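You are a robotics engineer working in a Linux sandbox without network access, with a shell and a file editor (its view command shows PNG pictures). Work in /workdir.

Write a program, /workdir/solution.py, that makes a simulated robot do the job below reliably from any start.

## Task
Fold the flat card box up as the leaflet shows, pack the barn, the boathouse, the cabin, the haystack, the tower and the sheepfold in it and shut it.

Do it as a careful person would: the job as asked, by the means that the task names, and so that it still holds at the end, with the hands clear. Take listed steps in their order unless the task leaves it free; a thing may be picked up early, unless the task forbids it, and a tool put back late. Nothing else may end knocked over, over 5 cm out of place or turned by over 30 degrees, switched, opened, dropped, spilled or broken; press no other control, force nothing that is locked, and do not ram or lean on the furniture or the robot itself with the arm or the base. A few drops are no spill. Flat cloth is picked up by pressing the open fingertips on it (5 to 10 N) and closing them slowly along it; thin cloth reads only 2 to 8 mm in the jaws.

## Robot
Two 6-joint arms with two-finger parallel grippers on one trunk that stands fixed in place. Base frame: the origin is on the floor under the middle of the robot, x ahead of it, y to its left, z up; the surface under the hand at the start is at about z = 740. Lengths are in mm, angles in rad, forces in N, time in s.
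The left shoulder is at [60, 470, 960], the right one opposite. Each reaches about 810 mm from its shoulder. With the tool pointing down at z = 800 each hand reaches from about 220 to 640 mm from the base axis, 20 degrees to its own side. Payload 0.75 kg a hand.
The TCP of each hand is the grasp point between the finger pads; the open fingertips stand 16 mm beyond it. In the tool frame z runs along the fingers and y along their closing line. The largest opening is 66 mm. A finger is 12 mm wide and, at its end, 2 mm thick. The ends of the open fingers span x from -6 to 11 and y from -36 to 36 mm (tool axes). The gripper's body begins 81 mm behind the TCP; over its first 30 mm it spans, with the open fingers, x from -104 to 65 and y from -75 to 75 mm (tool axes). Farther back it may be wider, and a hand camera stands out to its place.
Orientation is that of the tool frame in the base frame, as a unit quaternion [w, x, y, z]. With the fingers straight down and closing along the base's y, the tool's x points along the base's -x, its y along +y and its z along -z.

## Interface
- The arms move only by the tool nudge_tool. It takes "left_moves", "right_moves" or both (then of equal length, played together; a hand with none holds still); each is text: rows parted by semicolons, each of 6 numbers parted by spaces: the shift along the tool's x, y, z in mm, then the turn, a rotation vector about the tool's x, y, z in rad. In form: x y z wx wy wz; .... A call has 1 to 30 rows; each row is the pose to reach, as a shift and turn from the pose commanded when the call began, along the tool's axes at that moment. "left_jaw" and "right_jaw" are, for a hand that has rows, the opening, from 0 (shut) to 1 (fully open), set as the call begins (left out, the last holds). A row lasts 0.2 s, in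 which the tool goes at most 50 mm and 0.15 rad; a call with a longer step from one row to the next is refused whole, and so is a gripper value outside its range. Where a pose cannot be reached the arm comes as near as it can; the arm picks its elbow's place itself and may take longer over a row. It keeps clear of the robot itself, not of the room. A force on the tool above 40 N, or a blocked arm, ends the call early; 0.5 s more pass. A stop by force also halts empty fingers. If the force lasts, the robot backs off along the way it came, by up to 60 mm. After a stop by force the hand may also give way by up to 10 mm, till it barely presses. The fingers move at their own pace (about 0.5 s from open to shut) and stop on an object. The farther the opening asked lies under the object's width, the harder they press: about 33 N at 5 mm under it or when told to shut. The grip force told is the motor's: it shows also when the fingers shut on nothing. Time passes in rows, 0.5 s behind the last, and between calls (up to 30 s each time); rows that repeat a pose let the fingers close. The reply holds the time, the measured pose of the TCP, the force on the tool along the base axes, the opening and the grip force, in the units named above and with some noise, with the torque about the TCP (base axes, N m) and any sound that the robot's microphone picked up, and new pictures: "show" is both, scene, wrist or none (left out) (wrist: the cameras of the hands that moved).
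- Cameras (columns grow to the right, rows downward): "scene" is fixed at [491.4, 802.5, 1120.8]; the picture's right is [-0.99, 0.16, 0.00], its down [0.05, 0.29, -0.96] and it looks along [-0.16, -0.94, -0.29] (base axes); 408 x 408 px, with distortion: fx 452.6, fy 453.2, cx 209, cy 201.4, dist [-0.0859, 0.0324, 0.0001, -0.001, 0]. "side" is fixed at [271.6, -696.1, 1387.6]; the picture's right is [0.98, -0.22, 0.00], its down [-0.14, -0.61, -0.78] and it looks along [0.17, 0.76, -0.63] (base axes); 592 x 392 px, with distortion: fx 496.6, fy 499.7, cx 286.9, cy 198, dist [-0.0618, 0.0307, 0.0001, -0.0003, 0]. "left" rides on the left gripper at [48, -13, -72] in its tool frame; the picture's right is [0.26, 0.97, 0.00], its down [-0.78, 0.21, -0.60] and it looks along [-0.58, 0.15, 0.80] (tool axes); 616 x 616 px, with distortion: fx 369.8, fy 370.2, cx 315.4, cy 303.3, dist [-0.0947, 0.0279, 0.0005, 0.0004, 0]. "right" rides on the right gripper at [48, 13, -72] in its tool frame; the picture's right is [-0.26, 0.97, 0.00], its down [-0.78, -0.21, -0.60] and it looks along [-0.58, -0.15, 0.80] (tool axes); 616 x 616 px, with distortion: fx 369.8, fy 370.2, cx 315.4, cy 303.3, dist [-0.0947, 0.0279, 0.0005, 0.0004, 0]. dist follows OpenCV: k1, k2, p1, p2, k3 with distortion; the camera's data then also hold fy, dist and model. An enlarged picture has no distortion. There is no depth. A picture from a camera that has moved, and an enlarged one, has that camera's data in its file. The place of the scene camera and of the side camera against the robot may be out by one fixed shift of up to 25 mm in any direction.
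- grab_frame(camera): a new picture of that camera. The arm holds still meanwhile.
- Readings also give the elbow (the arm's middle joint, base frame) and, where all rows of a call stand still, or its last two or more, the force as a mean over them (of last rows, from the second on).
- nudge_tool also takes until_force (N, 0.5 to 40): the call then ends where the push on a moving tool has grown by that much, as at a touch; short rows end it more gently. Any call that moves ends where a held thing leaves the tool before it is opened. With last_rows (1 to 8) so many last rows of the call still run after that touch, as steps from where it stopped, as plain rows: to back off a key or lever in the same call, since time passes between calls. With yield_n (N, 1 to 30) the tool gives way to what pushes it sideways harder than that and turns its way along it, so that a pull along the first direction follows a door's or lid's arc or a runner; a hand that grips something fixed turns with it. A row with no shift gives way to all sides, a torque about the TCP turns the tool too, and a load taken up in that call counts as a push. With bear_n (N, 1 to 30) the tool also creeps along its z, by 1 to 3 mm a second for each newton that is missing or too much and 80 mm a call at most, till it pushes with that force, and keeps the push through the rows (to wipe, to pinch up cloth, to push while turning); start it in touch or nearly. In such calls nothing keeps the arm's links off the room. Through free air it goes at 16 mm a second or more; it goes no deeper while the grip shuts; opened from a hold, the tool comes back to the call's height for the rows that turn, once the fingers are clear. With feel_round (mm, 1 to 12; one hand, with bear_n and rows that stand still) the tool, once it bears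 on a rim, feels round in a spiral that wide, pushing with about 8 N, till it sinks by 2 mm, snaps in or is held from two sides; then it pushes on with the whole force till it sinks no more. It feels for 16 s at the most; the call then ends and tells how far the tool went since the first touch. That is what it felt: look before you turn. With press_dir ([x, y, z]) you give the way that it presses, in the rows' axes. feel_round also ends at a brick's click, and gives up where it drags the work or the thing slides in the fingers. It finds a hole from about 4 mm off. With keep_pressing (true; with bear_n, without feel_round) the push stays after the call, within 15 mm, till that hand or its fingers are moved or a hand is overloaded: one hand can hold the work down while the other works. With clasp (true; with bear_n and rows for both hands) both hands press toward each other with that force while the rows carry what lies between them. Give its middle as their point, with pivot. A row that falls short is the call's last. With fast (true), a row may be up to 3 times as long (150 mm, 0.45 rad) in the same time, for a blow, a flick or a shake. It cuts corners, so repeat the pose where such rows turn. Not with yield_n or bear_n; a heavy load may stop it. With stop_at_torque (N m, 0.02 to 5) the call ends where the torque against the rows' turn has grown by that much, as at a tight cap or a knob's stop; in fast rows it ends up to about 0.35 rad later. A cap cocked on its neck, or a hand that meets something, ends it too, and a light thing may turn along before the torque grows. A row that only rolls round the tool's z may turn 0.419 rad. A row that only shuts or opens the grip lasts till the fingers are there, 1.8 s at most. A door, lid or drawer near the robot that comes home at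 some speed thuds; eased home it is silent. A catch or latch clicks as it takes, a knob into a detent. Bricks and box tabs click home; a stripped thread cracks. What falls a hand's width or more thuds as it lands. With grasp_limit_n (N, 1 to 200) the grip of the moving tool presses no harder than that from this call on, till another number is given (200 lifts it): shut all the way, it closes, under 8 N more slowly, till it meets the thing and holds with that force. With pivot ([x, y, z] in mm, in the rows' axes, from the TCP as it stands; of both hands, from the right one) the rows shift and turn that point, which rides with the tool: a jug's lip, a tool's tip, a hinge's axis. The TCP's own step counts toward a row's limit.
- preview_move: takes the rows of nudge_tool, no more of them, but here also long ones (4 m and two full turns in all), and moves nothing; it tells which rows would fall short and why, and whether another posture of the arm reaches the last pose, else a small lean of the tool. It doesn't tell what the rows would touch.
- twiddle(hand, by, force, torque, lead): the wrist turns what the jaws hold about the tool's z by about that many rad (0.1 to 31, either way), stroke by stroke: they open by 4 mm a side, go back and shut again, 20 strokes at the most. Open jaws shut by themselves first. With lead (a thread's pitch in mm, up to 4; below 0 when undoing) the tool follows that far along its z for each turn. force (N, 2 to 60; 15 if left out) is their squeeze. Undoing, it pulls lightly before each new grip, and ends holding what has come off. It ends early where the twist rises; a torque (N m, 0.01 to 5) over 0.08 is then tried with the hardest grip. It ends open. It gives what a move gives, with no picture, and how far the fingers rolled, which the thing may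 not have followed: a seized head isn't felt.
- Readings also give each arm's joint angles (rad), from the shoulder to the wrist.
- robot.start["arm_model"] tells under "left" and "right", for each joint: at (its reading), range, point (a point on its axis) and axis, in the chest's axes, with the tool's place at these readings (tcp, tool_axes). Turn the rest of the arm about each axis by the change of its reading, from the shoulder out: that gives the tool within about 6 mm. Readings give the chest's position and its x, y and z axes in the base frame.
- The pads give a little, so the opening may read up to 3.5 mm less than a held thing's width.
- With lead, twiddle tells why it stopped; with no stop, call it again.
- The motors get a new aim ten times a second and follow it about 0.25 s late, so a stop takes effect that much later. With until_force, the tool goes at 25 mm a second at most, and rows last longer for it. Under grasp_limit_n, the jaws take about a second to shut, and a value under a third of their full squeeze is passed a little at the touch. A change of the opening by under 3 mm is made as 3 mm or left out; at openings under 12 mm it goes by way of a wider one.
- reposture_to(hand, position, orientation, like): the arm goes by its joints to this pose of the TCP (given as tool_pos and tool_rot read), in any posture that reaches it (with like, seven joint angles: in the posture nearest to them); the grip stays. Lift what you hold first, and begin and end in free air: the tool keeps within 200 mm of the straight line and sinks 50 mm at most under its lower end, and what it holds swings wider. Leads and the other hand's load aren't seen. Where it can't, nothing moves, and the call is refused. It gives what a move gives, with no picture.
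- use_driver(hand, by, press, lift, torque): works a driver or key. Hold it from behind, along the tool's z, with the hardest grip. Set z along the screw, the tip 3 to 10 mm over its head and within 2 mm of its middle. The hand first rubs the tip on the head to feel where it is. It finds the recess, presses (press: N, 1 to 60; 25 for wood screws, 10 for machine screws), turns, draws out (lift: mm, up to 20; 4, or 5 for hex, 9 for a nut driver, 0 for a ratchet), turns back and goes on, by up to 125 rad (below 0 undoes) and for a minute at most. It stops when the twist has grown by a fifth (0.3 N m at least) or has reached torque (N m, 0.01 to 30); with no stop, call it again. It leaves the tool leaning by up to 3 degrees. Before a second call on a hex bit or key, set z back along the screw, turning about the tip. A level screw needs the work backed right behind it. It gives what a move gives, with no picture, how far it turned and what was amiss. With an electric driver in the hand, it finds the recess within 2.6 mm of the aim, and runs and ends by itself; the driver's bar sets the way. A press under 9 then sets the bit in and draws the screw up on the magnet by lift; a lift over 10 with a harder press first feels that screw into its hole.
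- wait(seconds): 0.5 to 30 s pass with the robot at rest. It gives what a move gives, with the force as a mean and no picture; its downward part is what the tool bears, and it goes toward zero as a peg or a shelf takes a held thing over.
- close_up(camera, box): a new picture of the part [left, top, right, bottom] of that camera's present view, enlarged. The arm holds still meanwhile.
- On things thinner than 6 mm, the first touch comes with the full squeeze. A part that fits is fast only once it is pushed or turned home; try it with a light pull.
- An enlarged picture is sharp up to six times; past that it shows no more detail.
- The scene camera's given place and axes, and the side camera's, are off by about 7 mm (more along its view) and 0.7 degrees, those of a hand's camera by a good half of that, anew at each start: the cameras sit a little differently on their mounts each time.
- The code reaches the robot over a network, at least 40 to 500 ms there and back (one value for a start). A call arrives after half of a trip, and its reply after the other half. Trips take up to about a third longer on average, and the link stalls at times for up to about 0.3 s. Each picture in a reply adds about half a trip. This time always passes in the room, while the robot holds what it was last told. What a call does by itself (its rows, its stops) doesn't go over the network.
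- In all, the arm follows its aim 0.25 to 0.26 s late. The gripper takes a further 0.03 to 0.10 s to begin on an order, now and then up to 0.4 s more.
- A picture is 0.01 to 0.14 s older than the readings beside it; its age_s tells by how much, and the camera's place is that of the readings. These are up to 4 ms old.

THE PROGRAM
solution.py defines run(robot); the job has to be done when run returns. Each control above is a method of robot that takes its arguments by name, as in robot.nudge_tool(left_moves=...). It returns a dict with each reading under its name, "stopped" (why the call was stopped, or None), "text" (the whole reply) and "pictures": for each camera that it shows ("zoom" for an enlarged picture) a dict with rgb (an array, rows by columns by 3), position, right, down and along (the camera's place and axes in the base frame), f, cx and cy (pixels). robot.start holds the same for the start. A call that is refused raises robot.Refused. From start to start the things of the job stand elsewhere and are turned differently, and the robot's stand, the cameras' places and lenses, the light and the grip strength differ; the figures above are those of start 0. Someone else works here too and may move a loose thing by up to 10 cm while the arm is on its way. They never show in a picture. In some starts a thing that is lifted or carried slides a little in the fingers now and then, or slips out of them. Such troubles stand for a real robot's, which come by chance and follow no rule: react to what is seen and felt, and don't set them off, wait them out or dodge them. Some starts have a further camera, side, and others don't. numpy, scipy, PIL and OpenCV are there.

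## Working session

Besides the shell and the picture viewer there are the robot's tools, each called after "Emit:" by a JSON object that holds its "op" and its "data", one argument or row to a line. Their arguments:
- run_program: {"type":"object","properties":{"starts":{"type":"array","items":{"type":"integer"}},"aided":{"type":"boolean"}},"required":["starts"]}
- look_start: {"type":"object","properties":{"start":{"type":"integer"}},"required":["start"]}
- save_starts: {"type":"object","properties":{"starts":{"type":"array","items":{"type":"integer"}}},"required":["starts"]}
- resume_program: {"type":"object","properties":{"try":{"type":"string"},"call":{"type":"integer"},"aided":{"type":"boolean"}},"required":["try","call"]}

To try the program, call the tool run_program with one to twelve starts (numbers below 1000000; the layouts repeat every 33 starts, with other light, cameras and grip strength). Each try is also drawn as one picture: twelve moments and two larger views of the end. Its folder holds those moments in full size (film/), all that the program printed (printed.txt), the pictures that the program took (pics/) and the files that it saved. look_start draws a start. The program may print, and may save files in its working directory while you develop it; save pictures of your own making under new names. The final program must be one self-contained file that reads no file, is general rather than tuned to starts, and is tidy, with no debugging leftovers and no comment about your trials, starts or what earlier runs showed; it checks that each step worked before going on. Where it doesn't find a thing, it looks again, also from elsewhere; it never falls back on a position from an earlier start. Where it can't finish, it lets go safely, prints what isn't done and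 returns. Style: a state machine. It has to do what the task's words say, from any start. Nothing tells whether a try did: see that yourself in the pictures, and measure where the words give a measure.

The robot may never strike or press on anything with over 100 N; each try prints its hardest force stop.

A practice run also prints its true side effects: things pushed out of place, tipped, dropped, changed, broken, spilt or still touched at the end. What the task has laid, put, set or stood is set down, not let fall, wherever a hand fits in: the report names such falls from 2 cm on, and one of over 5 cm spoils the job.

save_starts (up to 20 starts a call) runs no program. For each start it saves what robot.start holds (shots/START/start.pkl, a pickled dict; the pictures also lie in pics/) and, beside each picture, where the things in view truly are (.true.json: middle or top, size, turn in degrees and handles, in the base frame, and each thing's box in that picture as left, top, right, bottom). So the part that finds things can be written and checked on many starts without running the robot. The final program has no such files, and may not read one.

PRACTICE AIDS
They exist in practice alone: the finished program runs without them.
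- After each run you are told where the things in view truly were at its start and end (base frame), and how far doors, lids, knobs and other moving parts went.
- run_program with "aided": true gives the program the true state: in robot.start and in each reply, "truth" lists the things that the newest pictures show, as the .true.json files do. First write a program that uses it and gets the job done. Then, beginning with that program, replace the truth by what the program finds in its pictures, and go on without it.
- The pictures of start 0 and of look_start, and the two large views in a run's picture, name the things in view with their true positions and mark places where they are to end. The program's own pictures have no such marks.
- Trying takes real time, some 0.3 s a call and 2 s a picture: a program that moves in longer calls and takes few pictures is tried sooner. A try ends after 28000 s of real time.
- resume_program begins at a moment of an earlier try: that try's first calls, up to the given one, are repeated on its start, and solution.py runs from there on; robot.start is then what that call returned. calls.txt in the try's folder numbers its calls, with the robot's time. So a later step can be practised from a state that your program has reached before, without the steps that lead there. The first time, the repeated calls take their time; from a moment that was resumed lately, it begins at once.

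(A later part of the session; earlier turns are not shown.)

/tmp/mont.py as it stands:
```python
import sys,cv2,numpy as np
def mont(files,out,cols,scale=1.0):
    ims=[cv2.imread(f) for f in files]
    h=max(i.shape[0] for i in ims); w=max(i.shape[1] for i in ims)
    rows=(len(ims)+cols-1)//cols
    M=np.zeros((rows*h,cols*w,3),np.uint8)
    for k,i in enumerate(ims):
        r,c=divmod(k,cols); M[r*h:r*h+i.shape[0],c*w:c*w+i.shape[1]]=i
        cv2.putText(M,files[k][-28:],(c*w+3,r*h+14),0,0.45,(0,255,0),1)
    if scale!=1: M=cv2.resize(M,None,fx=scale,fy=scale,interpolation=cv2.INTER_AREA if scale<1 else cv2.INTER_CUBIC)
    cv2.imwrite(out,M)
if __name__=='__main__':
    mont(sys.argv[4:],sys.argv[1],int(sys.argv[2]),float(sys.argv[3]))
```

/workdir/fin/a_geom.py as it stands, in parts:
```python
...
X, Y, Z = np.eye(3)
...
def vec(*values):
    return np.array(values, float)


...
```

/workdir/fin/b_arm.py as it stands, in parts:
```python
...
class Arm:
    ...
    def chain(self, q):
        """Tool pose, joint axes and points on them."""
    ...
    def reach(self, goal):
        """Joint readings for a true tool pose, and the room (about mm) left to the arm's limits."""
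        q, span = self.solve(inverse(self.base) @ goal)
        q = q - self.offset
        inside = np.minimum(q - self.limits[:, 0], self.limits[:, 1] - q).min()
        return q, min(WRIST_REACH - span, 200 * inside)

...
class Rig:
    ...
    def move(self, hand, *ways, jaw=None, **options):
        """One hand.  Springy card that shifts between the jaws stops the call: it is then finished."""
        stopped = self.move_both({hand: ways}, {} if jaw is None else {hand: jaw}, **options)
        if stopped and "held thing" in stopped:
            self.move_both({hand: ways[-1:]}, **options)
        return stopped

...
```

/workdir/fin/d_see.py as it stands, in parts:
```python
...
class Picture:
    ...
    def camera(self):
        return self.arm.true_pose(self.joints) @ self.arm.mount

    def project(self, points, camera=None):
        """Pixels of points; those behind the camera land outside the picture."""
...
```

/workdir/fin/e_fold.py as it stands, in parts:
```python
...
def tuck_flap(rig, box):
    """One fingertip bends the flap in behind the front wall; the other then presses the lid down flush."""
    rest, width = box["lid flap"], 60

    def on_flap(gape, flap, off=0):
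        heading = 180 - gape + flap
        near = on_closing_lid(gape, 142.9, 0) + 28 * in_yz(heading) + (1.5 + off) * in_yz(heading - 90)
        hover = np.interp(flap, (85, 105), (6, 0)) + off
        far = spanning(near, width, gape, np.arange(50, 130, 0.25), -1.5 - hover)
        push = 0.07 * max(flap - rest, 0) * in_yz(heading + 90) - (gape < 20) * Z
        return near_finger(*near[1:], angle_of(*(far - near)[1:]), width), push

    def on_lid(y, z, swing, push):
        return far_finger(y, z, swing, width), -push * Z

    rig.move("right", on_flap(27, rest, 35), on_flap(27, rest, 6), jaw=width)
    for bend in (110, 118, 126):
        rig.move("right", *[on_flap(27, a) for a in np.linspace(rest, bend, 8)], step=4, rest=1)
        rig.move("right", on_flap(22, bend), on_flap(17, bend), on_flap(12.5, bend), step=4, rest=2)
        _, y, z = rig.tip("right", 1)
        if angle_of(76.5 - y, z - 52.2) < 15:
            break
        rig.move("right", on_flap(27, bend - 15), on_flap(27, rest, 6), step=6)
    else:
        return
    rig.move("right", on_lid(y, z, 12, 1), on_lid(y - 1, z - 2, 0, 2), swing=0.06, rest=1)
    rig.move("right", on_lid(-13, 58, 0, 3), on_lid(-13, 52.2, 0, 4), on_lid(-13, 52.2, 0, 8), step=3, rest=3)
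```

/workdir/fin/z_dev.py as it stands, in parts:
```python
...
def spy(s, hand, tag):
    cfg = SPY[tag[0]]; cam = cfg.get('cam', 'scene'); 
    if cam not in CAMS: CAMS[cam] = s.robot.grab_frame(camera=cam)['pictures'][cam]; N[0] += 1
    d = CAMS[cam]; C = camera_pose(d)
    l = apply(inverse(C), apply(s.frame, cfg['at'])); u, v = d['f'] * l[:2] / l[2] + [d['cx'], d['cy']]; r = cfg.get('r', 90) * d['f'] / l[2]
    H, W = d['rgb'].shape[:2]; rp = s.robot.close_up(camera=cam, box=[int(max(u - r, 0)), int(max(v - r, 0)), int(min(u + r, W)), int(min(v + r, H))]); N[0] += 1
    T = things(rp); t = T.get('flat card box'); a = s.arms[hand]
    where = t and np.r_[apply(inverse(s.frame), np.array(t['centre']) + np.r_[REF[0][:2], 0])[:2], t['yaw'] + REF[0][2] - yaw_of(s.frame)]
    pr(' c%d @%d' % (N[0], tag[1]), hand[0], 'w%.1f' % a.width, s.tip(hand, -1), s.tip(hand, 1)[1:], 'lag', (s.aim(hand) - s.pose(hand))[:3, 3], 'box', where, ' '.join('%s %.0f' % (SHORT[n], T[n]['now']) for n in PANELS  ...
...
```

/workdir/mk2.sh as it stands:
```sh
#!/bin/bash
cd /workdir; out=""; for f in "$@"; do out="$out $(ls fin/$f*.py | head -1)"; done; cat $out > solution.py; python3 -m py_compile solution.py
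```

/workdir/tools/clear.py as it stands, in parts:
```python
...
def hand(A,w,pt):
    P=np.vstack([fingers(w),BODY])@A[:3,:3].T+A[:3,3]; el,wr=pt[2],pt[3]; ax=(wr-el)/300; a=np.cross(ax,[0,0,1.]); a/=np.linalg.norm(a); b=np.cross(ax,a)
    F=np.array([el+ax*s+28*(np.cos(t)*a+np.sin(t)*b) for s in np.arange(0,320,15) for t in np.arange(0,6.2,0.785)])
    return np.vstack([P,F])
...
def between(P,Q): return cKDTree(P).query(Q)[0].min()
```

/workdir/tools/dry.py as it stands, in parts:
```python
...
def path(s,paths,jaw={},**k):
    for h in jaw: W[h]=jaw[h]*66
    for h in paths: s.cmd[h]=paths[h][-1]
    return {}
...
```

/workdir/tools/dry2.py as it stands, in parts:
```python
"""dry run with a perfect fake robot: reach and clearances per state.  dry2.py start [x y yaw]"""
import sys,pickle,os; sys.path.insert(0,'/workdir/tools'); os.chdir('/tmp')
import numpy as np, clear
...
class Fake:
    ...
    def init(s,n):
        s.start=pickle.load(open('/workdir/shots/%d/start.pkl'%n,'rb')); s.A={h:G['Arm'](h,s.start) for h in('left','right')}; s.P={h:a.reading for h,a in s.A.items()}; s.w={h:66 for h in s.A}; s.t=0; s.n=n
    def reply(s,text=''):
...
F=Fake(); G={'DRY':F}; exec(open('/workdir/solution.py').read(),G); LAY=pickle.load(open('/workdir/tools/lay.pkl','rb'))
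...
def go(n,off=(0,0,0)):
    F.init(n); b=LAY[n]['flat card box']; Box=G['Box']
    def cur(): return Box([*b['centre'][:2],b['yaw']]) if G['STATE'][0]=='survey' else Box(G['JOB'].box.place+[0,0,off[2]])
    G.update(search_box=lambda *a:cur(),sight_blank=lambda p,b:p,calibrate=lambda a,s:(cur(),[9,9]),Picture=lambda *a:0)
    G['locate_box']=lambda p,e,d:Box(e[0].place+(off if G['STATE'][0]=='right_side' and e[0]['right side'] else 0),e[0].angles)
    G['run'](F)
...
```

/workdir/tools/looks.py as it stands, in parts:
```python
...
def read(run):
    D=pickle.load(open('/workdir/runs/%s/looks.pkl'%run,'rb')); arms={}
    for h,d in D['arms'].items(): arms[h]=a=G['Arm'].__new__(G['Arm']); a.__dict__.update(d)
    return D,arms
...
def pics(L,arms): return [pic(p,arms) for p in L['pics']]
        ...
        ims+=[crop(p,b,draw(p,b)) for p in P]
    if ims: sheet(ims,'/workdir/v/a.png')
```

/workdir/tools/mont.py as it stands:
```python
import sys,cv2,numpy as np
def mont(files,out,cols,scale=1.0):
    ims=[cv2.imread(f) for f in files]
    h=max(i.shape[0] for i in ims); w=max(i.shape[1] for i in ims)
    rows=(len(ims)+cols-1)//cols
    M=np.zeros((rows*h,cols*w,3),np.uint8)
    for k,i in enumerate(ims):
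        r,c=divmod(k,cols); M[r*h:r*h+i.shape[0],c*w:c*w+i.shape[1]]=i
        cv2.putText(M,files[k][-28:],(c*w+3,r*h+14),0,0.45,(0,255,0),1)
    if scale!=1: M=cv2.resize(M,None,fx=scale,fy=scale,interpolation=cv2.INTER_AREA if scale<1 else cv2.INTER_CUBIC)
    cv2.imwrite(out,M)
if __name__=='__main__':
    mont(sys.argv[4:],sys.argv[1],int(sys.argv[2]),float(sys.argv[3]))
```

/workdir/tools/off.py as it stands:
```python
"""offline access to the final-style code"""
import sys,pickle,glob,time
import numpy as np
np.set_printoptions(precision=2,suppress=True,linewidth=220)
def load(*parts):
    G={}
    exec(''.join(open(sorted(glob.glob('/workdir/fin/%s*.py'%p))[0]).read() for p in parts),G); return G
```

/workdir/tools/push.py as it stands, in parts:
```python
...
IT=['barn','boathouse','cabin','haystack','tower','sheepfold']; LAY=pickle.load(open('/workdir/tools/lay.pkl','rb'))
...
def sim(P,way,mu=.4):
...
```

```bash
cd /workdir && cat > tools/yz.py <<'E'
"""draw both hands in the box's yz plane at each move of given functions: yz.py start func1,func2"""
import sys; sys.path.insert(0,'/workdir/tools')
import dry2,numpy as np,cv2,clear
from dry2 import F,G
fr=[]; nt=F.nudge_tool; names=sys.argv[2].split(',')
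def nudge(**k):
    r=nt(**k); f=sys._getframe(1)
    while f and f.f_code.co_name not in names: f=f.f_back
    if f:
        B=G['inverse'](G['JOB'].rig.frame); im=np.full((330,440,3),255,np.uint8); X={}
        def px(p): return (int(220+p[1]*1.0),int(320-p[2]*1.0))
        for h,c in(('left',(255,0,0)),('right',(0,0,255))):
            a=F.A[h]; q=a.reach(F.P[h])[0]; X[h]=Y=G['apply'](B,clear.hand(F.P[h],F.w[h],a.chain(q)[2]))
            for p in Y: cv2.circle(im,px(p),0,c)
        cv2.polylines(im,[np.array([px((0,-76.5,50)),px((0,-76.5,0)),px((0,76.5,0)),px((0,76.5,50))])],0,(0,128,0))
        cv2.putText(im,'%d  %.0f'%(f.f_lineno,clear.between(X['left'],X['right'])),(5,20),0,0.6,(0,0,0),1); fr.append(im)
    return r
F.nudge_tool=nudge; F.quiet=True; dry2.go(int(sys.argv[1]))
while len(fr)%3: fr.append(fr[0]*0+255)
cv2.imwrite('/workdir/v/a.png',np.vstack([np.hstack(fr[i:i+3]) for i in range(0,len(fr),3)]))
E
./mk2.sh a_ b_ c_ d_ e_ h_ z_ && python3 tools/yz.py 19 tuck_flap
```

```text
(no output)
```

View /workdir/v/a.png

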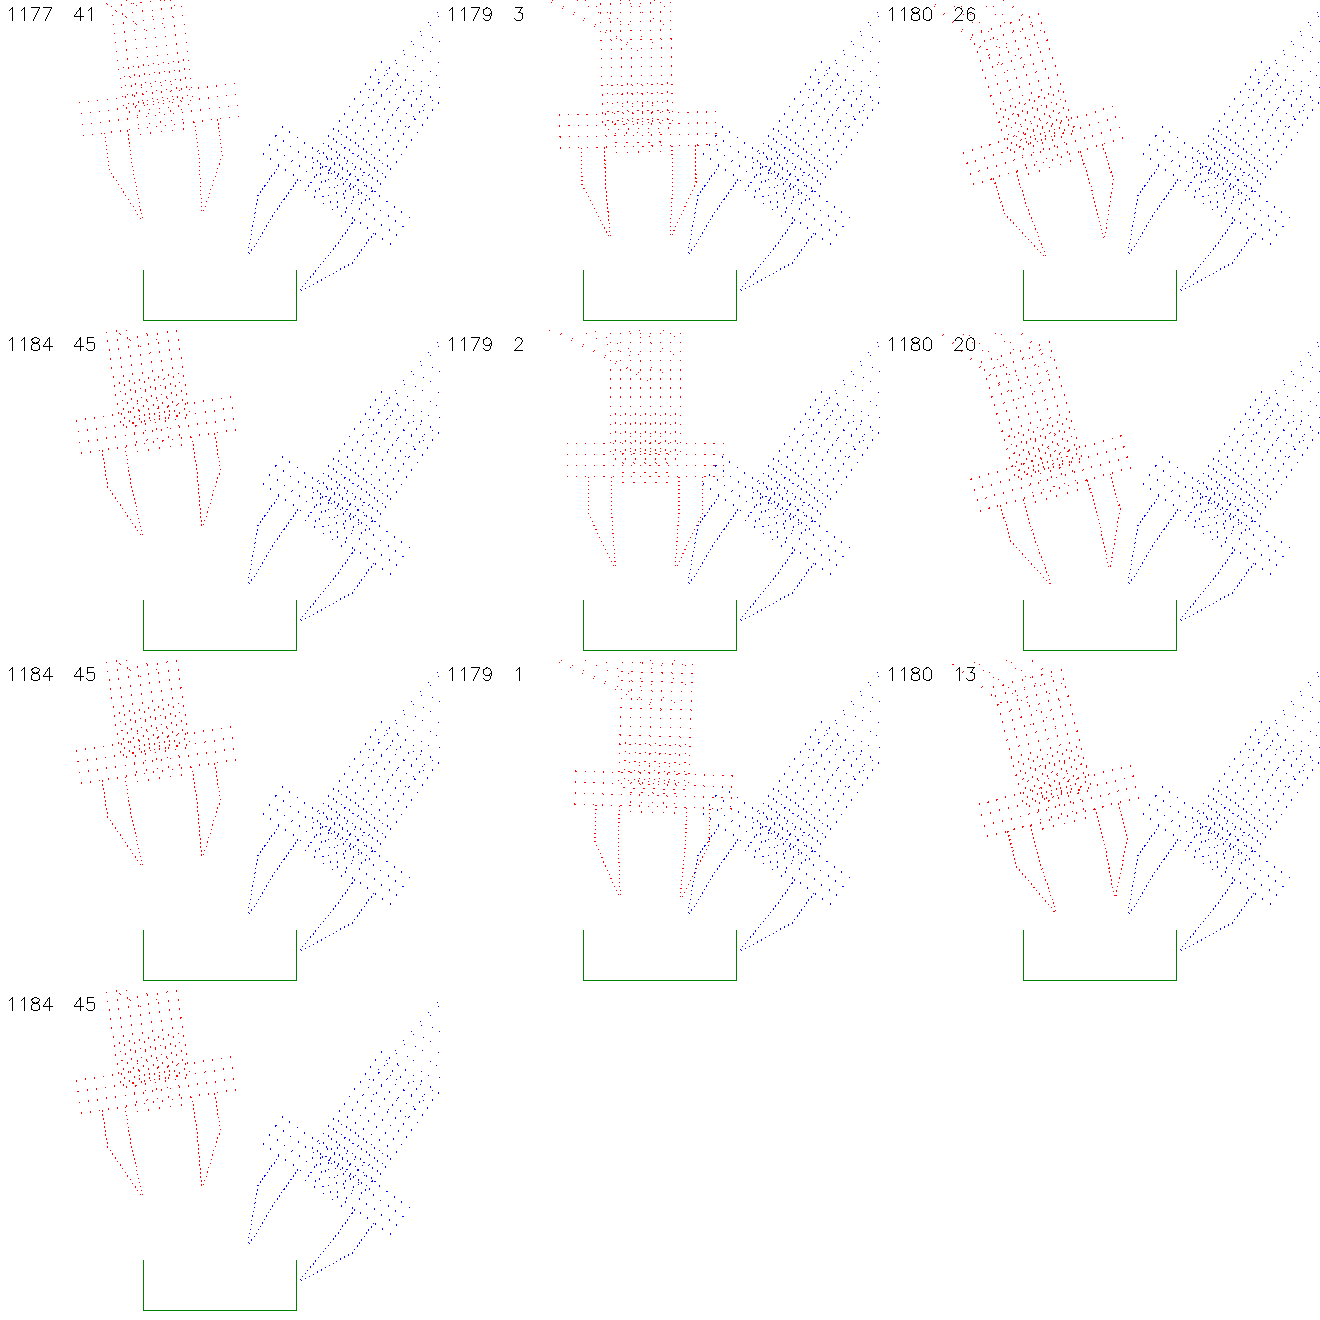

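```bash
cd /workdir && python3 - <<'E'
s=open('fin/e_fold.py').read()
s=s.replace('rest, width = box["lid flap"], 60','rest, width = box["lid flap"], 47')
s=s.replace('''    rig.move("right", on_lid(-13, 58, 0, 3), on_lid(-13, 52.2, 0, 4), on_lid(-13, 52.2, 0, 8), step=3, rest=3)''','''    rig.move("right", *[on_lid(width - 73, z, 0, push) for z, push in ((58, 3), (52.2, 4), (52.2, 8))], step=3, rest=3)''')
open('fin/e_fold.py','w').write(s)
E
./mk2.sh a_ b_ c_ d_ e_ h_ z_ && python3 tools/dry2.py 19 | tail -3; ./mk2.sh a_ b_ c_ d_ e_ h_ z_ g1; cat o.sh
```

```text
flap        t 636 -jump -8@1123 hands 79@1123 plate 121@1023 q5 45@1123 room 54@1123 table 63@1023
pack        t 636 
shut        t 682 -jump -15@1155 hands 5@1187 plate 125@1153 q5 32@1155 room 97@1155 street 6@1153 table 3@1153
#!/bin/bash
cd /workdir; d=$(ls -d runs/* | tail -1); echo $d; head -${4:-45} $d/o.txt | sed -e "${SED:-s,x,x,}" | cut -c1-220
python3 tools/mont.py v/a.png ${1:-4} ${2:-0.7} $(ls $d/pics/*.png | grep -v /000_ | tail -${3:-12})
```

Emit:
{"op": "resume_program", "data": {
  "try": "056_start19",
  "call": 281,
  "aided": true
}}

```text
start 19: the program ran to its end; ended at 847 s after 55 calls; force stops 0; side effects: none; picture: runs/062_start19/film.png
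truly, at the start (base frame, mm): flat card box middle [369.0, -51.0, 741.0], turned 2.0 degrees; barn middle [539.0, -30.0, 752.0], turned 32.0 degrees; flat card box inside top [369.0, -49.0, 743.0], turned 2.0 degrees; boathouse middle [575.0, 189.0, 752.0], turned -65.0 degrees; cabin middle [493.0, -312.0, 751.0], turned 58.0 degrees; haystack middle [578.0, 82.0, 752.0], turned -3.0 degrees; tower middle [577.0, -117.0, 751.0], turned 35.0 degrees; sheepfold middle [568.0, 28.0, 748.0], turned -149.0 degrees; flat card box wall top middle [373.0, -180.0, 741.0], turned to -0.0 degrees (shut 90.0, open 0.0); flat card box front wall middle [372.0, -152.0, 741.0], turned to -0.0 degrees (shut 90.0, open 0.0); flat card box inner wall middle [373.0, -208.0, 741.0], turned to 0.0 degrees (shut 90.0, open 0.0); flat card box right front ear middle [478.0, -150.0, 741.0], turned to -0.0 degrees (shut 90.0, open 0.0); flat card box left front ear middle [266.0, -156.0, 741.0], turned to -0.0 degrees (shut 90.0, open 0.0); flat card box lid middle [363.0, 146.0, 741.0], turned to 0.0 degrees (shut 90.0, open 0.0); flat card box left lid wing middle [267.0, 147.0, 741.0], turned to 0.0 degrees (shut 90.0, open 0.0); flat card box back wall middle [366.0, 50.0, 741.0], turned to -0.0 degrees (shut 90.0, open 0.0)
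truly, at the end (base frame, mm): flat card box middle [382.0, -71.0, 742.0], turned 0.0 degrees; barn middle [541.0, -30.0, 752.0], turned 31.0 degrees; flat card box inside top [382.0, -69.0, 743.0], turned 0.0 degrees; boathouse middle [575.0, 189.0, 752.0], turned -65.0 degrees; cabin middle [493.0, -312.0, 751.0], turned 58.0 degrees; haystack middle [578.0, 82.0, 752.0], turned -3.0 degrees; tower middle [577.0, -117.0, 751.0], turned 35.0 degrees; sheepfold middle [568.0, 28.0, 748.0], turned -149.0 degrees; flat card box wall top middle [382.0, -144.0, 790.0], turned to 91.4 degrees (shut 90.0, open 0.0); flat card box lid flap middle [382.0, -136.0, 771.0], turned to 87.3 degrees (shut 90.0, open 0.0); flat card box front wall middle [382.0, -147.0, 766.0], turned to 89.4 degrees (shut 90.0, open 0.0); flat card box left front ear middle [330.0, -144.0, 766.0], turned to 89.6 degrees (shut 90.0, open 0.0); flat card box inner wall middle [382.0, -140.0, 766.0], turned to 87.7 degrees (shut 90.0, open 0.0); flat card box lid middle [382.0, -63.0, 791.0], turned to 92.4 degrees (shut 90.0, open 0.0); flat card box back wall middle [382.0, 7.0, 766.0], turned to 87.4 degrees (shut 90.0, open 0.0); flat card box left back ear middle [328.0, 3.0, 766.0], turned to 90.0 degrees (shut 90.0, open 0.0)
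truly, parts that move: flat card box wall top turns from 90 (shut) to 0 (open) degrees: -0 at the start, -0 to 92.8 on the way, 91.4 at the end; flat card box front wall turns from 90 (shut) to 0 (open) degrees: -0 at the start, -0 to 90.5 on the way, 89.4 at the end; flat card box inner wall turns from 90 (shut) to 0 (open) degrees: 0 at the start, 0 to 87.8 on the way, 87.7 at the end; flat card box right front ear turns from 90 (shut) to 0 (open) degrees: -0 at the start, -0 to -0 on the way, -0 at the end; flat card box left front ear turns from 90 (shut) to 0 (open) degrees: -0 at the start, -0 to 90 on the way, 89.6 at the end; flat card box lid turns from 90 (shut) to 0 (open) degrees: 0 at the start, -1.1 to 92.4 on the way, 92.4 at the end; flat card box left lid wing turns from 90 (shut) to 0 (open) degrees: 0 at the start, 0 to 91.2 on the way, 90.7 at the end; flat card box back wall turns from 90 (shut) to 0 (open) degrees: -0 at the start, -0 to 90.6 on the way, 87.4 at the end
```

```bash
cd /workdir && d=runs/062_start19; cat $d/o.txt | cut -c1-200; python3 tools/mont.py v/a.png 3 0.6 $(ls $d/pics/*zoom*.png | tail -6)
```

```text
flap1 c281 t0
  q 0.89 n 1041 0.7s
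  q 0.86 n 935 0.3s
  box [380.3 -65.5  -0.9] [-0.1  0.3  0. ] RS 90= LS 90= RFE 83 LFE 86/90 RBE 90= LBE 93 FW 90= WT 91= IW 89/88 BW 39 lid 1= RW 95= LW 91= F 60=
pack1 c304 t781
  box [380.3 -65.5  -0.9] [-0.1  0.3  0. ] RS 90= LS 90= RFE 83 LFE 86/90 RBE 90= LBE 93 FW 90= WT 91= IW 89/88 BW 39 lid 1= RW 95= LW 91= F 60=
shut1 c304 t781
 c316 @1177 r w46.8 [  0.1 -79.5 107.7] [-35.1 122.6] lag [-0.1  1.2 -1.3] box [ 0.1 -1.3 -1. ] BW 91 lid 62 F 60
 c318 @1179 r w47.5 [  0.2 -56.2  88.9] [-9.5 97.2] lag [-0.2  0.3 -1. ] box [ 0.1 -0.3 -1. ] BW 90 lid 65 F 107
 c320 @1180 r w47.2 [ -0.6 -58.5  56.9] [-15.7  77. ] lag [ 0.7 -2.3 -3.4] box [ 0.1 -0.3 -1. ] BW 89 lid 79 F 110
 c322 @1184 r w46.8 [ -0.5 -78.6 105.2] [-34.2 120.1] lag [0.4 0.4 1.3] box [-0.9 -2.3 -1. ] BW 85 lid 72 F 64
 c324 @1179 r w47.7 [ -0.2 -52.4  87.9] [-5.1 94.5] lag [ 0.1  0.2 -0.4] box [-0.9 -2.3 -1. ] BW 85 lid 72 F 114
 c326 @1180 r w47.5 [ -0.8 -53.4  56.3] [-9.8 74.9] lag [ 0.9 -3.5 -2.3] box [ 0.1 -1.3 -1. ] BW 86 lid 80 F 117
 c328 @1187 r w49.8 [  0.2 -59.7  76.4] [-9.9 76.6] lag [-0.2  0.6 -3.5] box [ 0.1 -1.3 -0. ] BW 86 lid 79 F 106
 c330 @1188 r w47.0 [  0.6 -74.6  52.6] [-27.6  52.5] lag [-0.4  1.6 -0.4] box [ 0.2 -7.3 -0. ] BW 90 lid 90 F 90
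  q 0.84 n 697 1.4s
  box [379.3 -72.3  -0.5] [-1.1  1.5  0.4] RS 89 LS 92 RFE 83 LFE 83/90 RBE 83 LBE 92/90 FW 90= WT 96/91 IW 93/88 BW 89= lid 91= RW 95 LW 91 F 89=
end c336 t846 cpu 3
```

View /workdir/v/a.png

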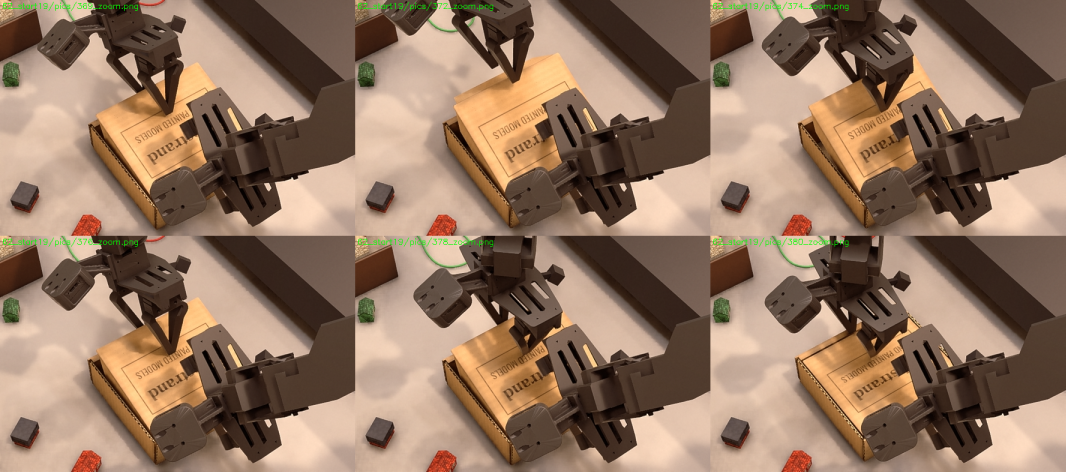

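```bash
cd /workdir
sed -i 's/z - 52.2) < 15:/z - 52.2) < 16.5:/' fin/e_fold.py
cat tools/looks.py; python3 - <<'E'
import pickle,numpy as np
L=pickle.load(open('/workdir/tools/lay.pkl','rb'))
names=set(n for l in L.values() for n in l) if isinstance(L,dict) else set(n for l in L for n in l)
print(type(L),[n for n in names if 'card box' not in n])
LL=list(L.values()) if isinstance(L,dict) else L
for n in 'barn boathouse cabin haystack tower sheepfold'.split():
    S=np.array([l[n]['size'] for l in LL if n in l]); C=np.array([l[n]['centre'] for l in LL if n in l]); print(n,len(S),S.min(0),S.max(0),C.min(0),C.max(0))
print(LL[0]['barn'])
E
```

```text
"""replay the looks of runs offline"""
import sys,pickle,glob; sys.path.insert(0,'/workdir/tools')
from off import *
import cv2
G=load('a_','b_','c_','d_'); Box=G['Box']; PANELS=G['PANELS']
SHORT=dict(zip(PANELS,'floor RS LS RFE LFE RBE LBE FW WT IW BW lid RW LW F'.split()))
def read(run):
    D=pickle.load(open('/workdir/runs/%s/looks.pkl'%run,'rb')); arms={}
    for h,d in D['arms'].items(): arms[h]=a=G['Arm'].__new__(G['Arm']); a.__dict__.update(d)
    return D,arms
def pic(p,arms):
    a=arms[p['hand']]; a.joints=p['joints']; return G['Picture'](dict(p['data'],rgb=cv2.imdecode(p['data']['rgb'],1)),a)
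def pics(L,arms): return [pic(p,arms) for p in L['pics']]
def text(b,T):
    out=[]
    for n,a in zip(PANELS,b.angles):
        t=T.get(n,{}).get('now')
        if t is not None and abs(t-a)>2.5: out.append('%s %.0f/%.0f'%(SHORT[n],a,t))
    return ' '.join(out)
def draw(p,b,r=3):
    im=cv2.resize(p.data['rgb'][...,::-1].copy(),None,fx=2,fy=2,interpolation=cv2.INTER_CUBIC)
    if b is not None:
        e=G['find_edges'](p,b,r); P=p.project(b.edges()[0][e.numbers]+e.rims)
        for q,s,w in zip(P,e.strength,e.weights): cv2.circle(im,(int(2*q[0]+0.5),int(2*q[1]+0.5)),1,(0,255,0) if s>0.4 else (0,0,255),-1)
    return im
def crop(p,b,im,m=30):
    P=2*p.project(b.edges()[0]); lo=np.maximum(P.min(0)-m,0).astype(int); hi=np.minimum(P.max(0)+m,im.shape[1::-1]).astype(int); return im[lo[1]:hi[1],lo[0]:hi[0]]
def sheet(ims,out,h=520):
    cv2.imwrite(out,np.hstack([cv2.resize(i,(int(i.shape[1]*h/i.shape[0]),h),interpolation=cv2.INTER_AREA) for i in ims]))
if __name__=='__main__':
    D,arms=read(sys.argv[1]); ims=[]
    if len(sys.argv)==2: print([(i,L['state']) for i,L in enumerate(D['looks'])])
    for i in sys.argv[2:]:
        L=D['looks'][int(i)]; P=pics(L,arms); b=Box(*(L['box'] or L['expected'])); print(L['state'],text(b,L['truth']))
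        ims+=[crop(p,b,draw(p,b)) for p in P]
    if ims: sheet(ims,'/workdir/v/a.png')
<class 'dict'> ['red jack plug', 'haystack', 'tower', 'barn', 'sheepfold', 'green lead', 'cabin', 'boathouse']
barn 33 [38. 24. 24.] [38. 24. 24.] [ 396. -101.  752.] [597. 215. 752.]
boathouse 33 [34. 22. 24.] [34. 22. 24.] [ 420. -225.  752.] [590. 245. 752.]
cabin 33 [28. 20. 22.] [28. 20. 22.] [ 353. -312.  751.] [712. 305. 751.]
haystack 33 [28. 28. 24.] [28. 28. 24.] [ 414. -212.  752.] [604. 309. 752.]
tower 33 [30. 24. 22.] [30. 24. 22.] [ 409. -300.  751.] [623. 151. 751.]
sheepfold 33 [34. 24. 17.] [34. 24. 17.] [ 417. -334.  748.] [632.  77. 748.]
{'name': 'barn', 'centre': [461.0, 165.0, 752.0], 'size': [38.0, 24.0, 24.0], 'yaw': 174.0, 'tilt': 0, 'foot_top_z': [740.0, 764.0], 'box': [300, 267, 330, 305]}
```

```bash
cd /workdir && ls runs/056_start0 runs/056_start0/pics | head -30; ls runs | tail -22 | tr '\n' ' '; cat tools/push.py | head -40
```

```text
runs/056_start0:
calls.txt
film
film.png
looks.pkl
marks.pkl
o.txt
pics
printed.txt
solution.py

runs/056_start0/pics:
000_left.json
000_left.png
000_right.json
000_right.png
000_scene.json
000_scene.png
000_side.json
000_side.png
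002_left.json
002_left.png
002_right.json
002_right.png
005_left.json
005_left.png
005_right.json
005_right.png
009_left.json
009_left.png
051_start19 052_start19 053_start19 054_start19 055_start12 055_start13 055_start19 055_start45 055_start52 055_start8 056_start0 056_start11 056_start15 056_start19 056_start22 056_start9 057_start0 058_start0 059_start0 060_start19 061_start19 062_start19 import sys,json; sys.path.insert(0,'/workdir/tools')
from off import *
globals().update(load('a_','b_','c_'))
from scipy.ndimage import distance_transform_edt as edt
IT=['barn','boathouse','cabin','haystack','tower','sheepfold']; LAY=pickle.load(open('/workdir/tools/lay.pkl','rb'))
g=np.stack(np.meshgrid(np.arange(-300,300.),np.arange(-350,450.),indexing='ij'),-1); M=panel_at(g)>=0; SD=edt(~M)-edt(M); GX,GY=np.gradient(cv2.GaussianBlur(SD,(0,0),1))
def sim(P,way,mu=.4):
    P=P.copy()
    for A,Bb in zip(way,way[1:]):
        n=int(max(np.linalg.norm(A[:2]-Bb[:2]),abs(A[2]-Bb[2])*5)/1.5)+1
        for i in range(n):
            T0=on_table(*(A+(Bb-A)*i/n)); T=on_table(*(A+(Bb-A)*(i+1)/n)); L=apply(inverse(T),P)
            for k,l in enumerate(L):
                ij=np.round(l[:2]+[300,350]).astype(int)
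                if ij.min()<0 or ij[0]>599 or ij[1]>799: continue
                d=15-SD[tuple(ij)]
                if d>0:
                    nn=unit(T[:3,:3]@vec(GX[tuple(ij)],GY[tuple(ij)],0)); v=apply(T@inverse(T0),P[k])-P[k]; t=np.cross(Z,nn); P[k]+=d*(nn+t*np.clip((v@t)/max(v@nn,1e-3),-mu,mu))
            for a in range(len(P)):
                for b in range(a):
                    v=P[a]-P[b]; d=29-np.linalg.norm(v)
                    if d>0: P[a]+=unit(v)*d/2; P[b]-=unit(v)*d/2
    return P
def report(plan):
    for s,T in LAY.items():
        b=T['flat card box']; B=vec(*b['centre'][:2],b['yaw']); P=np.array([T[n]['centre'][:2]+[740] for n in IT if n in T],float); way=plan(B); Q=sim(P,[B]+way); mv=np.linalg.norm(Q-P,axis=1)>4
        ymax=apply(on_table(*B),EDGE_POINTS)[:,1].max(); D=np.linalg.norm(Q[:,None]-Q,axis=2)+99*np.eye(len(Q))
        print(s,B.astype(int),'ymax %d items %d'%(ymax,P[:,1].max()),'touch',(D<36).sum()//2,' '.join('(%d,%d>%d,%d)'%(*p[:2],*q[:2]) for p,q in zip(P[mv],Q[mv])))
if __name__=='__main__': report(lambda B:[vec(388,np.clip(B[1],-80,-20),0)])
```

```bash
cd /workdir && cat > /tmp/it.py <<'E'
import sys,json,glob,cv2,numpy as np
rows=[]
for s in (0,9,15,22,11,19):
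    best={}
    import pickle
    D=pickle.load(open('/workdir/runs/056_start%d/looks.pkl'%s,'rb'))
    sys.path.insert(0,'/workdir/tools'); import looks as K
    D,arms=K.read('056_start%d'%s); row=[]
    L=D['looks'][min(4,len(D['looks'])-1)]; P=K.pics(L,arms)
    for n in 'barn boathouse cabin haystack tower sheepfold'.split():
        t=L['truth'].get(n); im=np.zeros((170,170,3),np.uint8); bs=0
        if t:
            for p in P:
                u=p.project(np.array(t['centre'])); d=np.linalg.norm(p.camera()[:3,3]-t['centre']); r=int(370*32/d)
                if r<u.min() and u.max()<616-r and 1/d>bs and p.clear[int(u[1]),int(u[0])]+0.5>0: bs=1/d; im=cv2.resize(p.data['rgb'][int(u[1])-r:int(u[1])+r,int(u[0])-r:int(u[0])+r,::-1],(170,170),interpolation=cv2.INTER_CUBIC)
        row.append(im)
    rows.append(np.hstack(row))
cv2.imwrite('/workdir/v/a.png',np.vstack(rows))
E
python3 /tmp/it.py
```

```text
(no output)
```

View /workdir/v/a.png

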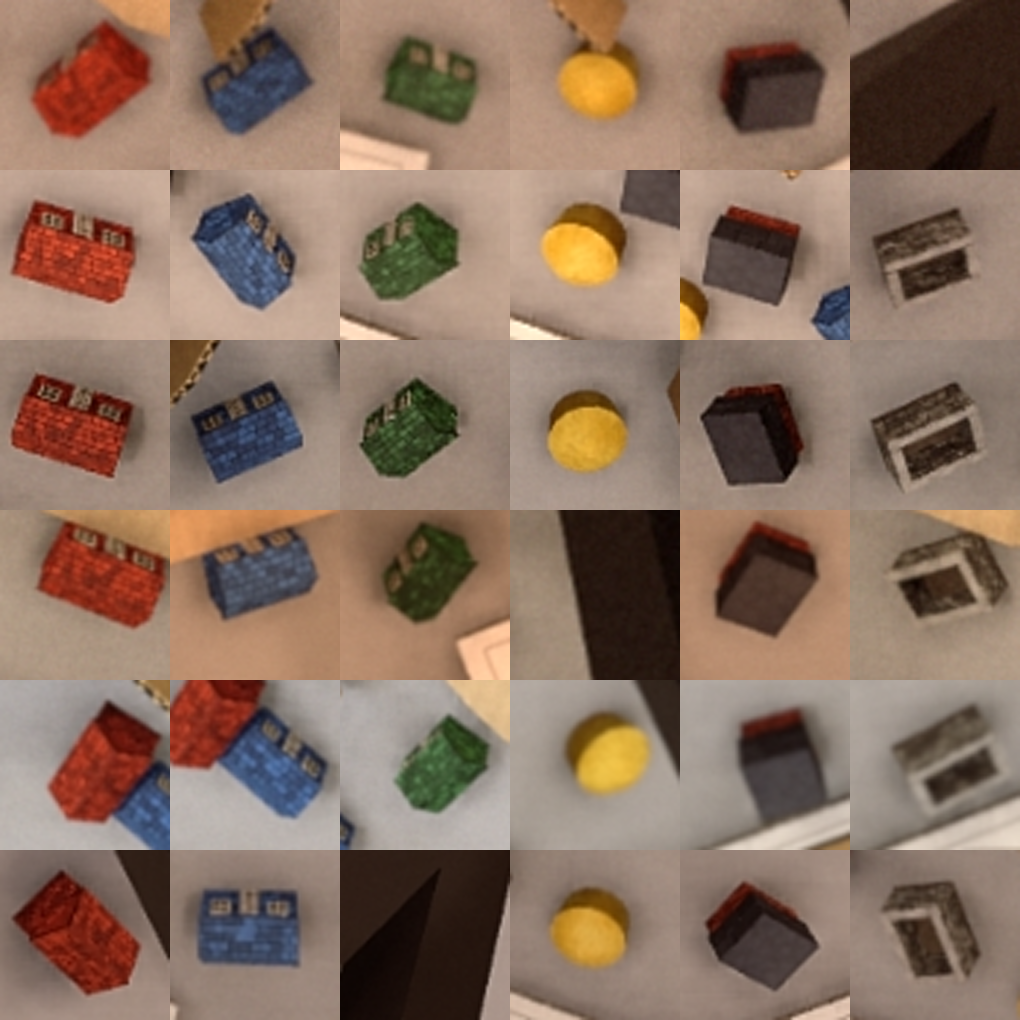

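```bash
cd /workdir && cat > /tmp/lay.py <<'E'
import sys; sys.path.insert(0,'/workdir/tools')
from push import *
for s,T in LAY.items():
    b=T['flat card box']; B=vec(*b['centre'][:2],b['yaw']); P=np.array([T[n]['centre'][:2]+[740] for n in IT],float)
    g=vec(390,np.clip(B[1],-70,-25),5); way=([vec(min(B[0],g[0]-.7*(g[1]-B[1])),*g[1:])] if g[1]-B[1]>60 else [])+[g]
    Q=sim(P,[B]+way); D=np.linalg.norm(Q[:,None]-Q,axis=2)+99*np.eye(6)
    odd=[f'{n[:4]}({q[0]:.0f},{q[1]:.0f})' for n,q in zip(IT,Q) if q[0]>600 or q[0]<500 or q[1]<-215]
    print(s,'Y%d'%g[1],'touch',(D<38).sum()//2,*odd)
E
python3 /tmp/lay.py
```

```text
0 Y-25 touch 0 shee(441,-287)
1 Y-25 touch 0 towe(553,-297)
2 Y-70 touch 0 towe(511,-251) shee(450,-269)
3 Y-25 touch 0 boat(436,-225)
4 Y-70 touch 1 cabi(443,-277)
5 Y-25 touch 1
6 Y-61 touch 1 towe(491,-265)
7 Y-25 touch 0 cabi(557,-229) towe(409,-296)
8 Y-37 touch 0 towe(583,-223) shee(499,-224)
9 Y-25 touch 0
10 Y-70 touch 1 hays(495,-214)
11 Y-70 touch 0 towe(612,-276) shee(614,-109)
12 Y-34 touch 0 shee(478,-300)
13 Y-25 touch 0
14 Y-25 touch 0 hays(437,-218)
15 Y-50 touch 0 hays(500,-196)
16 Y-70 touch 1 shee(474,-328)
17 Y-70 touch 0 cabi(498,93) towe(623,-176) shee(632,-330)
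18 Y-25 touch 0 cabi(353,-287) hays(602,-168) towe(581,-300) shee(461,-217)
19 Y-51 touch 0 cabi(493,-312)
20 Y-70 touch 0 shee(535,-268)
21 Y-25 touch 0 towe(496,-192)
22 Y-25 touch 0
23 Y-33 touch 0 shee(417,-232)
24 Y-70 touch 0
25 Y-25 touch 1 cabi(620,-179)
26 Y-25 touch 0
27 Y-25 touch 1
28 Y-70 touch 0 cabi(712,216) hays(604,-64)
29 Y-25 touch 1 cabi(495,-175)
30 Y-25 touch 0 barn(496,135) cabi(533,-304) hays(498,-165)
31 Y-25 touch 0 cabi(467,-216) shee(479,-334)
32 Y-70 touch 0 towe(536,-255)
```

```bash
cd /workdir && cat > /tmp/mos.py <<'E'
import sys; sys.path.insert(0,'/workdir/tools')
from off import *
G=load('a_','b_','c_','d_'); LAY=pickle.load(open('/workdir/tools/lay.pkl','rb')); ims=[]
for s in map(int,sys.argv[1:]):
    st=pickle.load(open('/workdir/shots/%d/start.pkl'%s,'rb')); d=st['pictures'].get('side') or st['pictures']['scene']
    P=G['Picture'].__new__(G['Picture']); P.data=d; cam=G['camera_pose'](d)
    C=np.array([LAY[s][n]['centre'] for n in 'barn boathouse cabin haystack tower sheepfold'.split()]); u=P.project(C,cam); im=d['rgb'][...,::-1].copy()
    for q in u: cv2.circle(im,tuple(int(v) for v in q),12,(0,255,0))
    lo=np.maximum(u.min(0)-90,0).astype(int); hi=np.minimum(u.max(0)+70,im.shape[1::-1]).astype(int); im=im[lo[1]:hi[1],lo[0]:hi[0]]
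    im=cv2.resize(im,(440,330),interpolation=cv2.INTER_CUBIC); cv2.putText(im,str(s),(5,25),0,0.9,(255,0,0),2); ims.append(im)
cv2.imwrite('/workdir/v/a.png',np.vstack([np.hstack(ims[i:i+3]) for i in range(0,len(ims),3)]))
E
python3 /tmp/mos.py 7 18 17 28 31 11 16 0 1
```

```text
Traceback (most recent call last):
  File "/tmp/mos.py", line 8, in <module>
    for q in u: cv2.circle(im,tuple(int(v) for v in q),12,(0,255,0))
                ^^^
NameError: name 'cv2' is not defined
```

View /workdir/v/a.png

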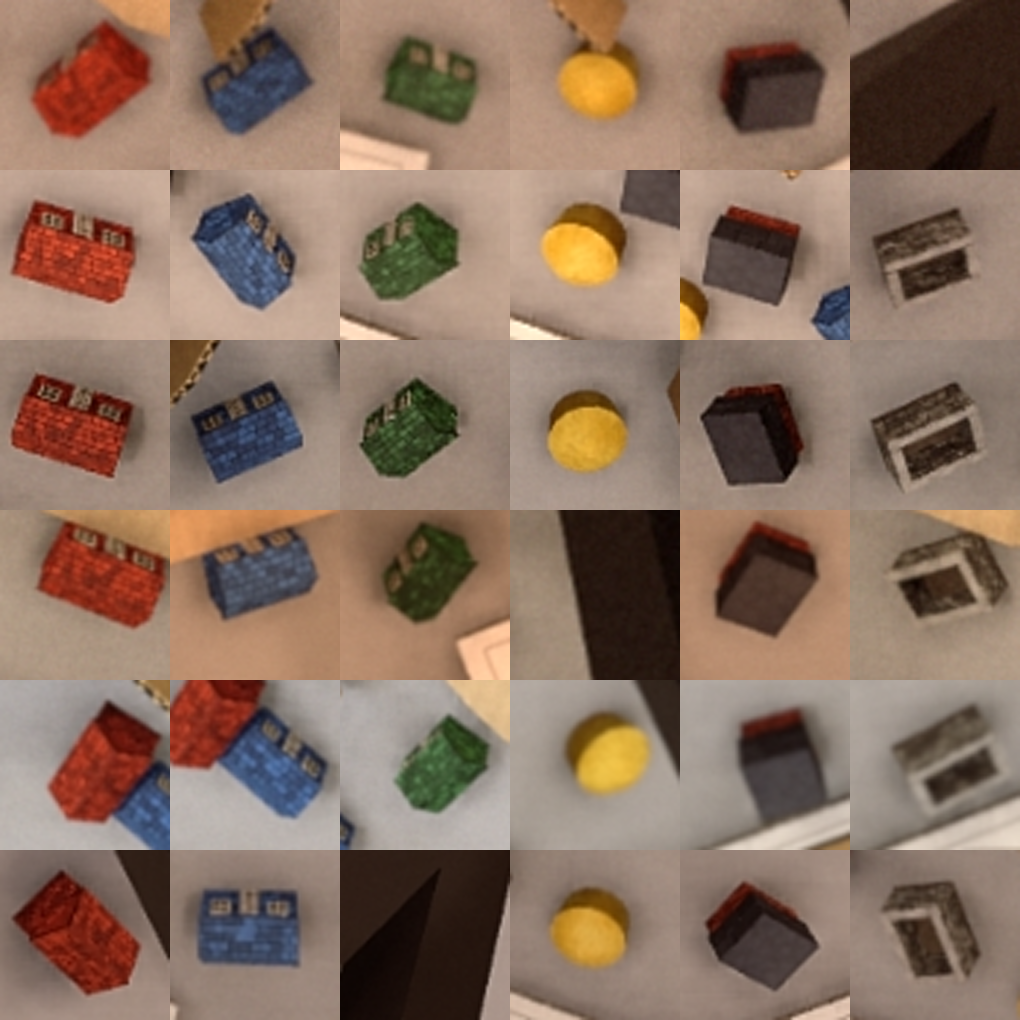

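```bash
cd /workdir && sed -i '2a import cv2' /tmp/mos.py && python3 /tmp/mos.py 7 18 17 28 31 11 16 0 1 && echo ok
```

```text
ok
```

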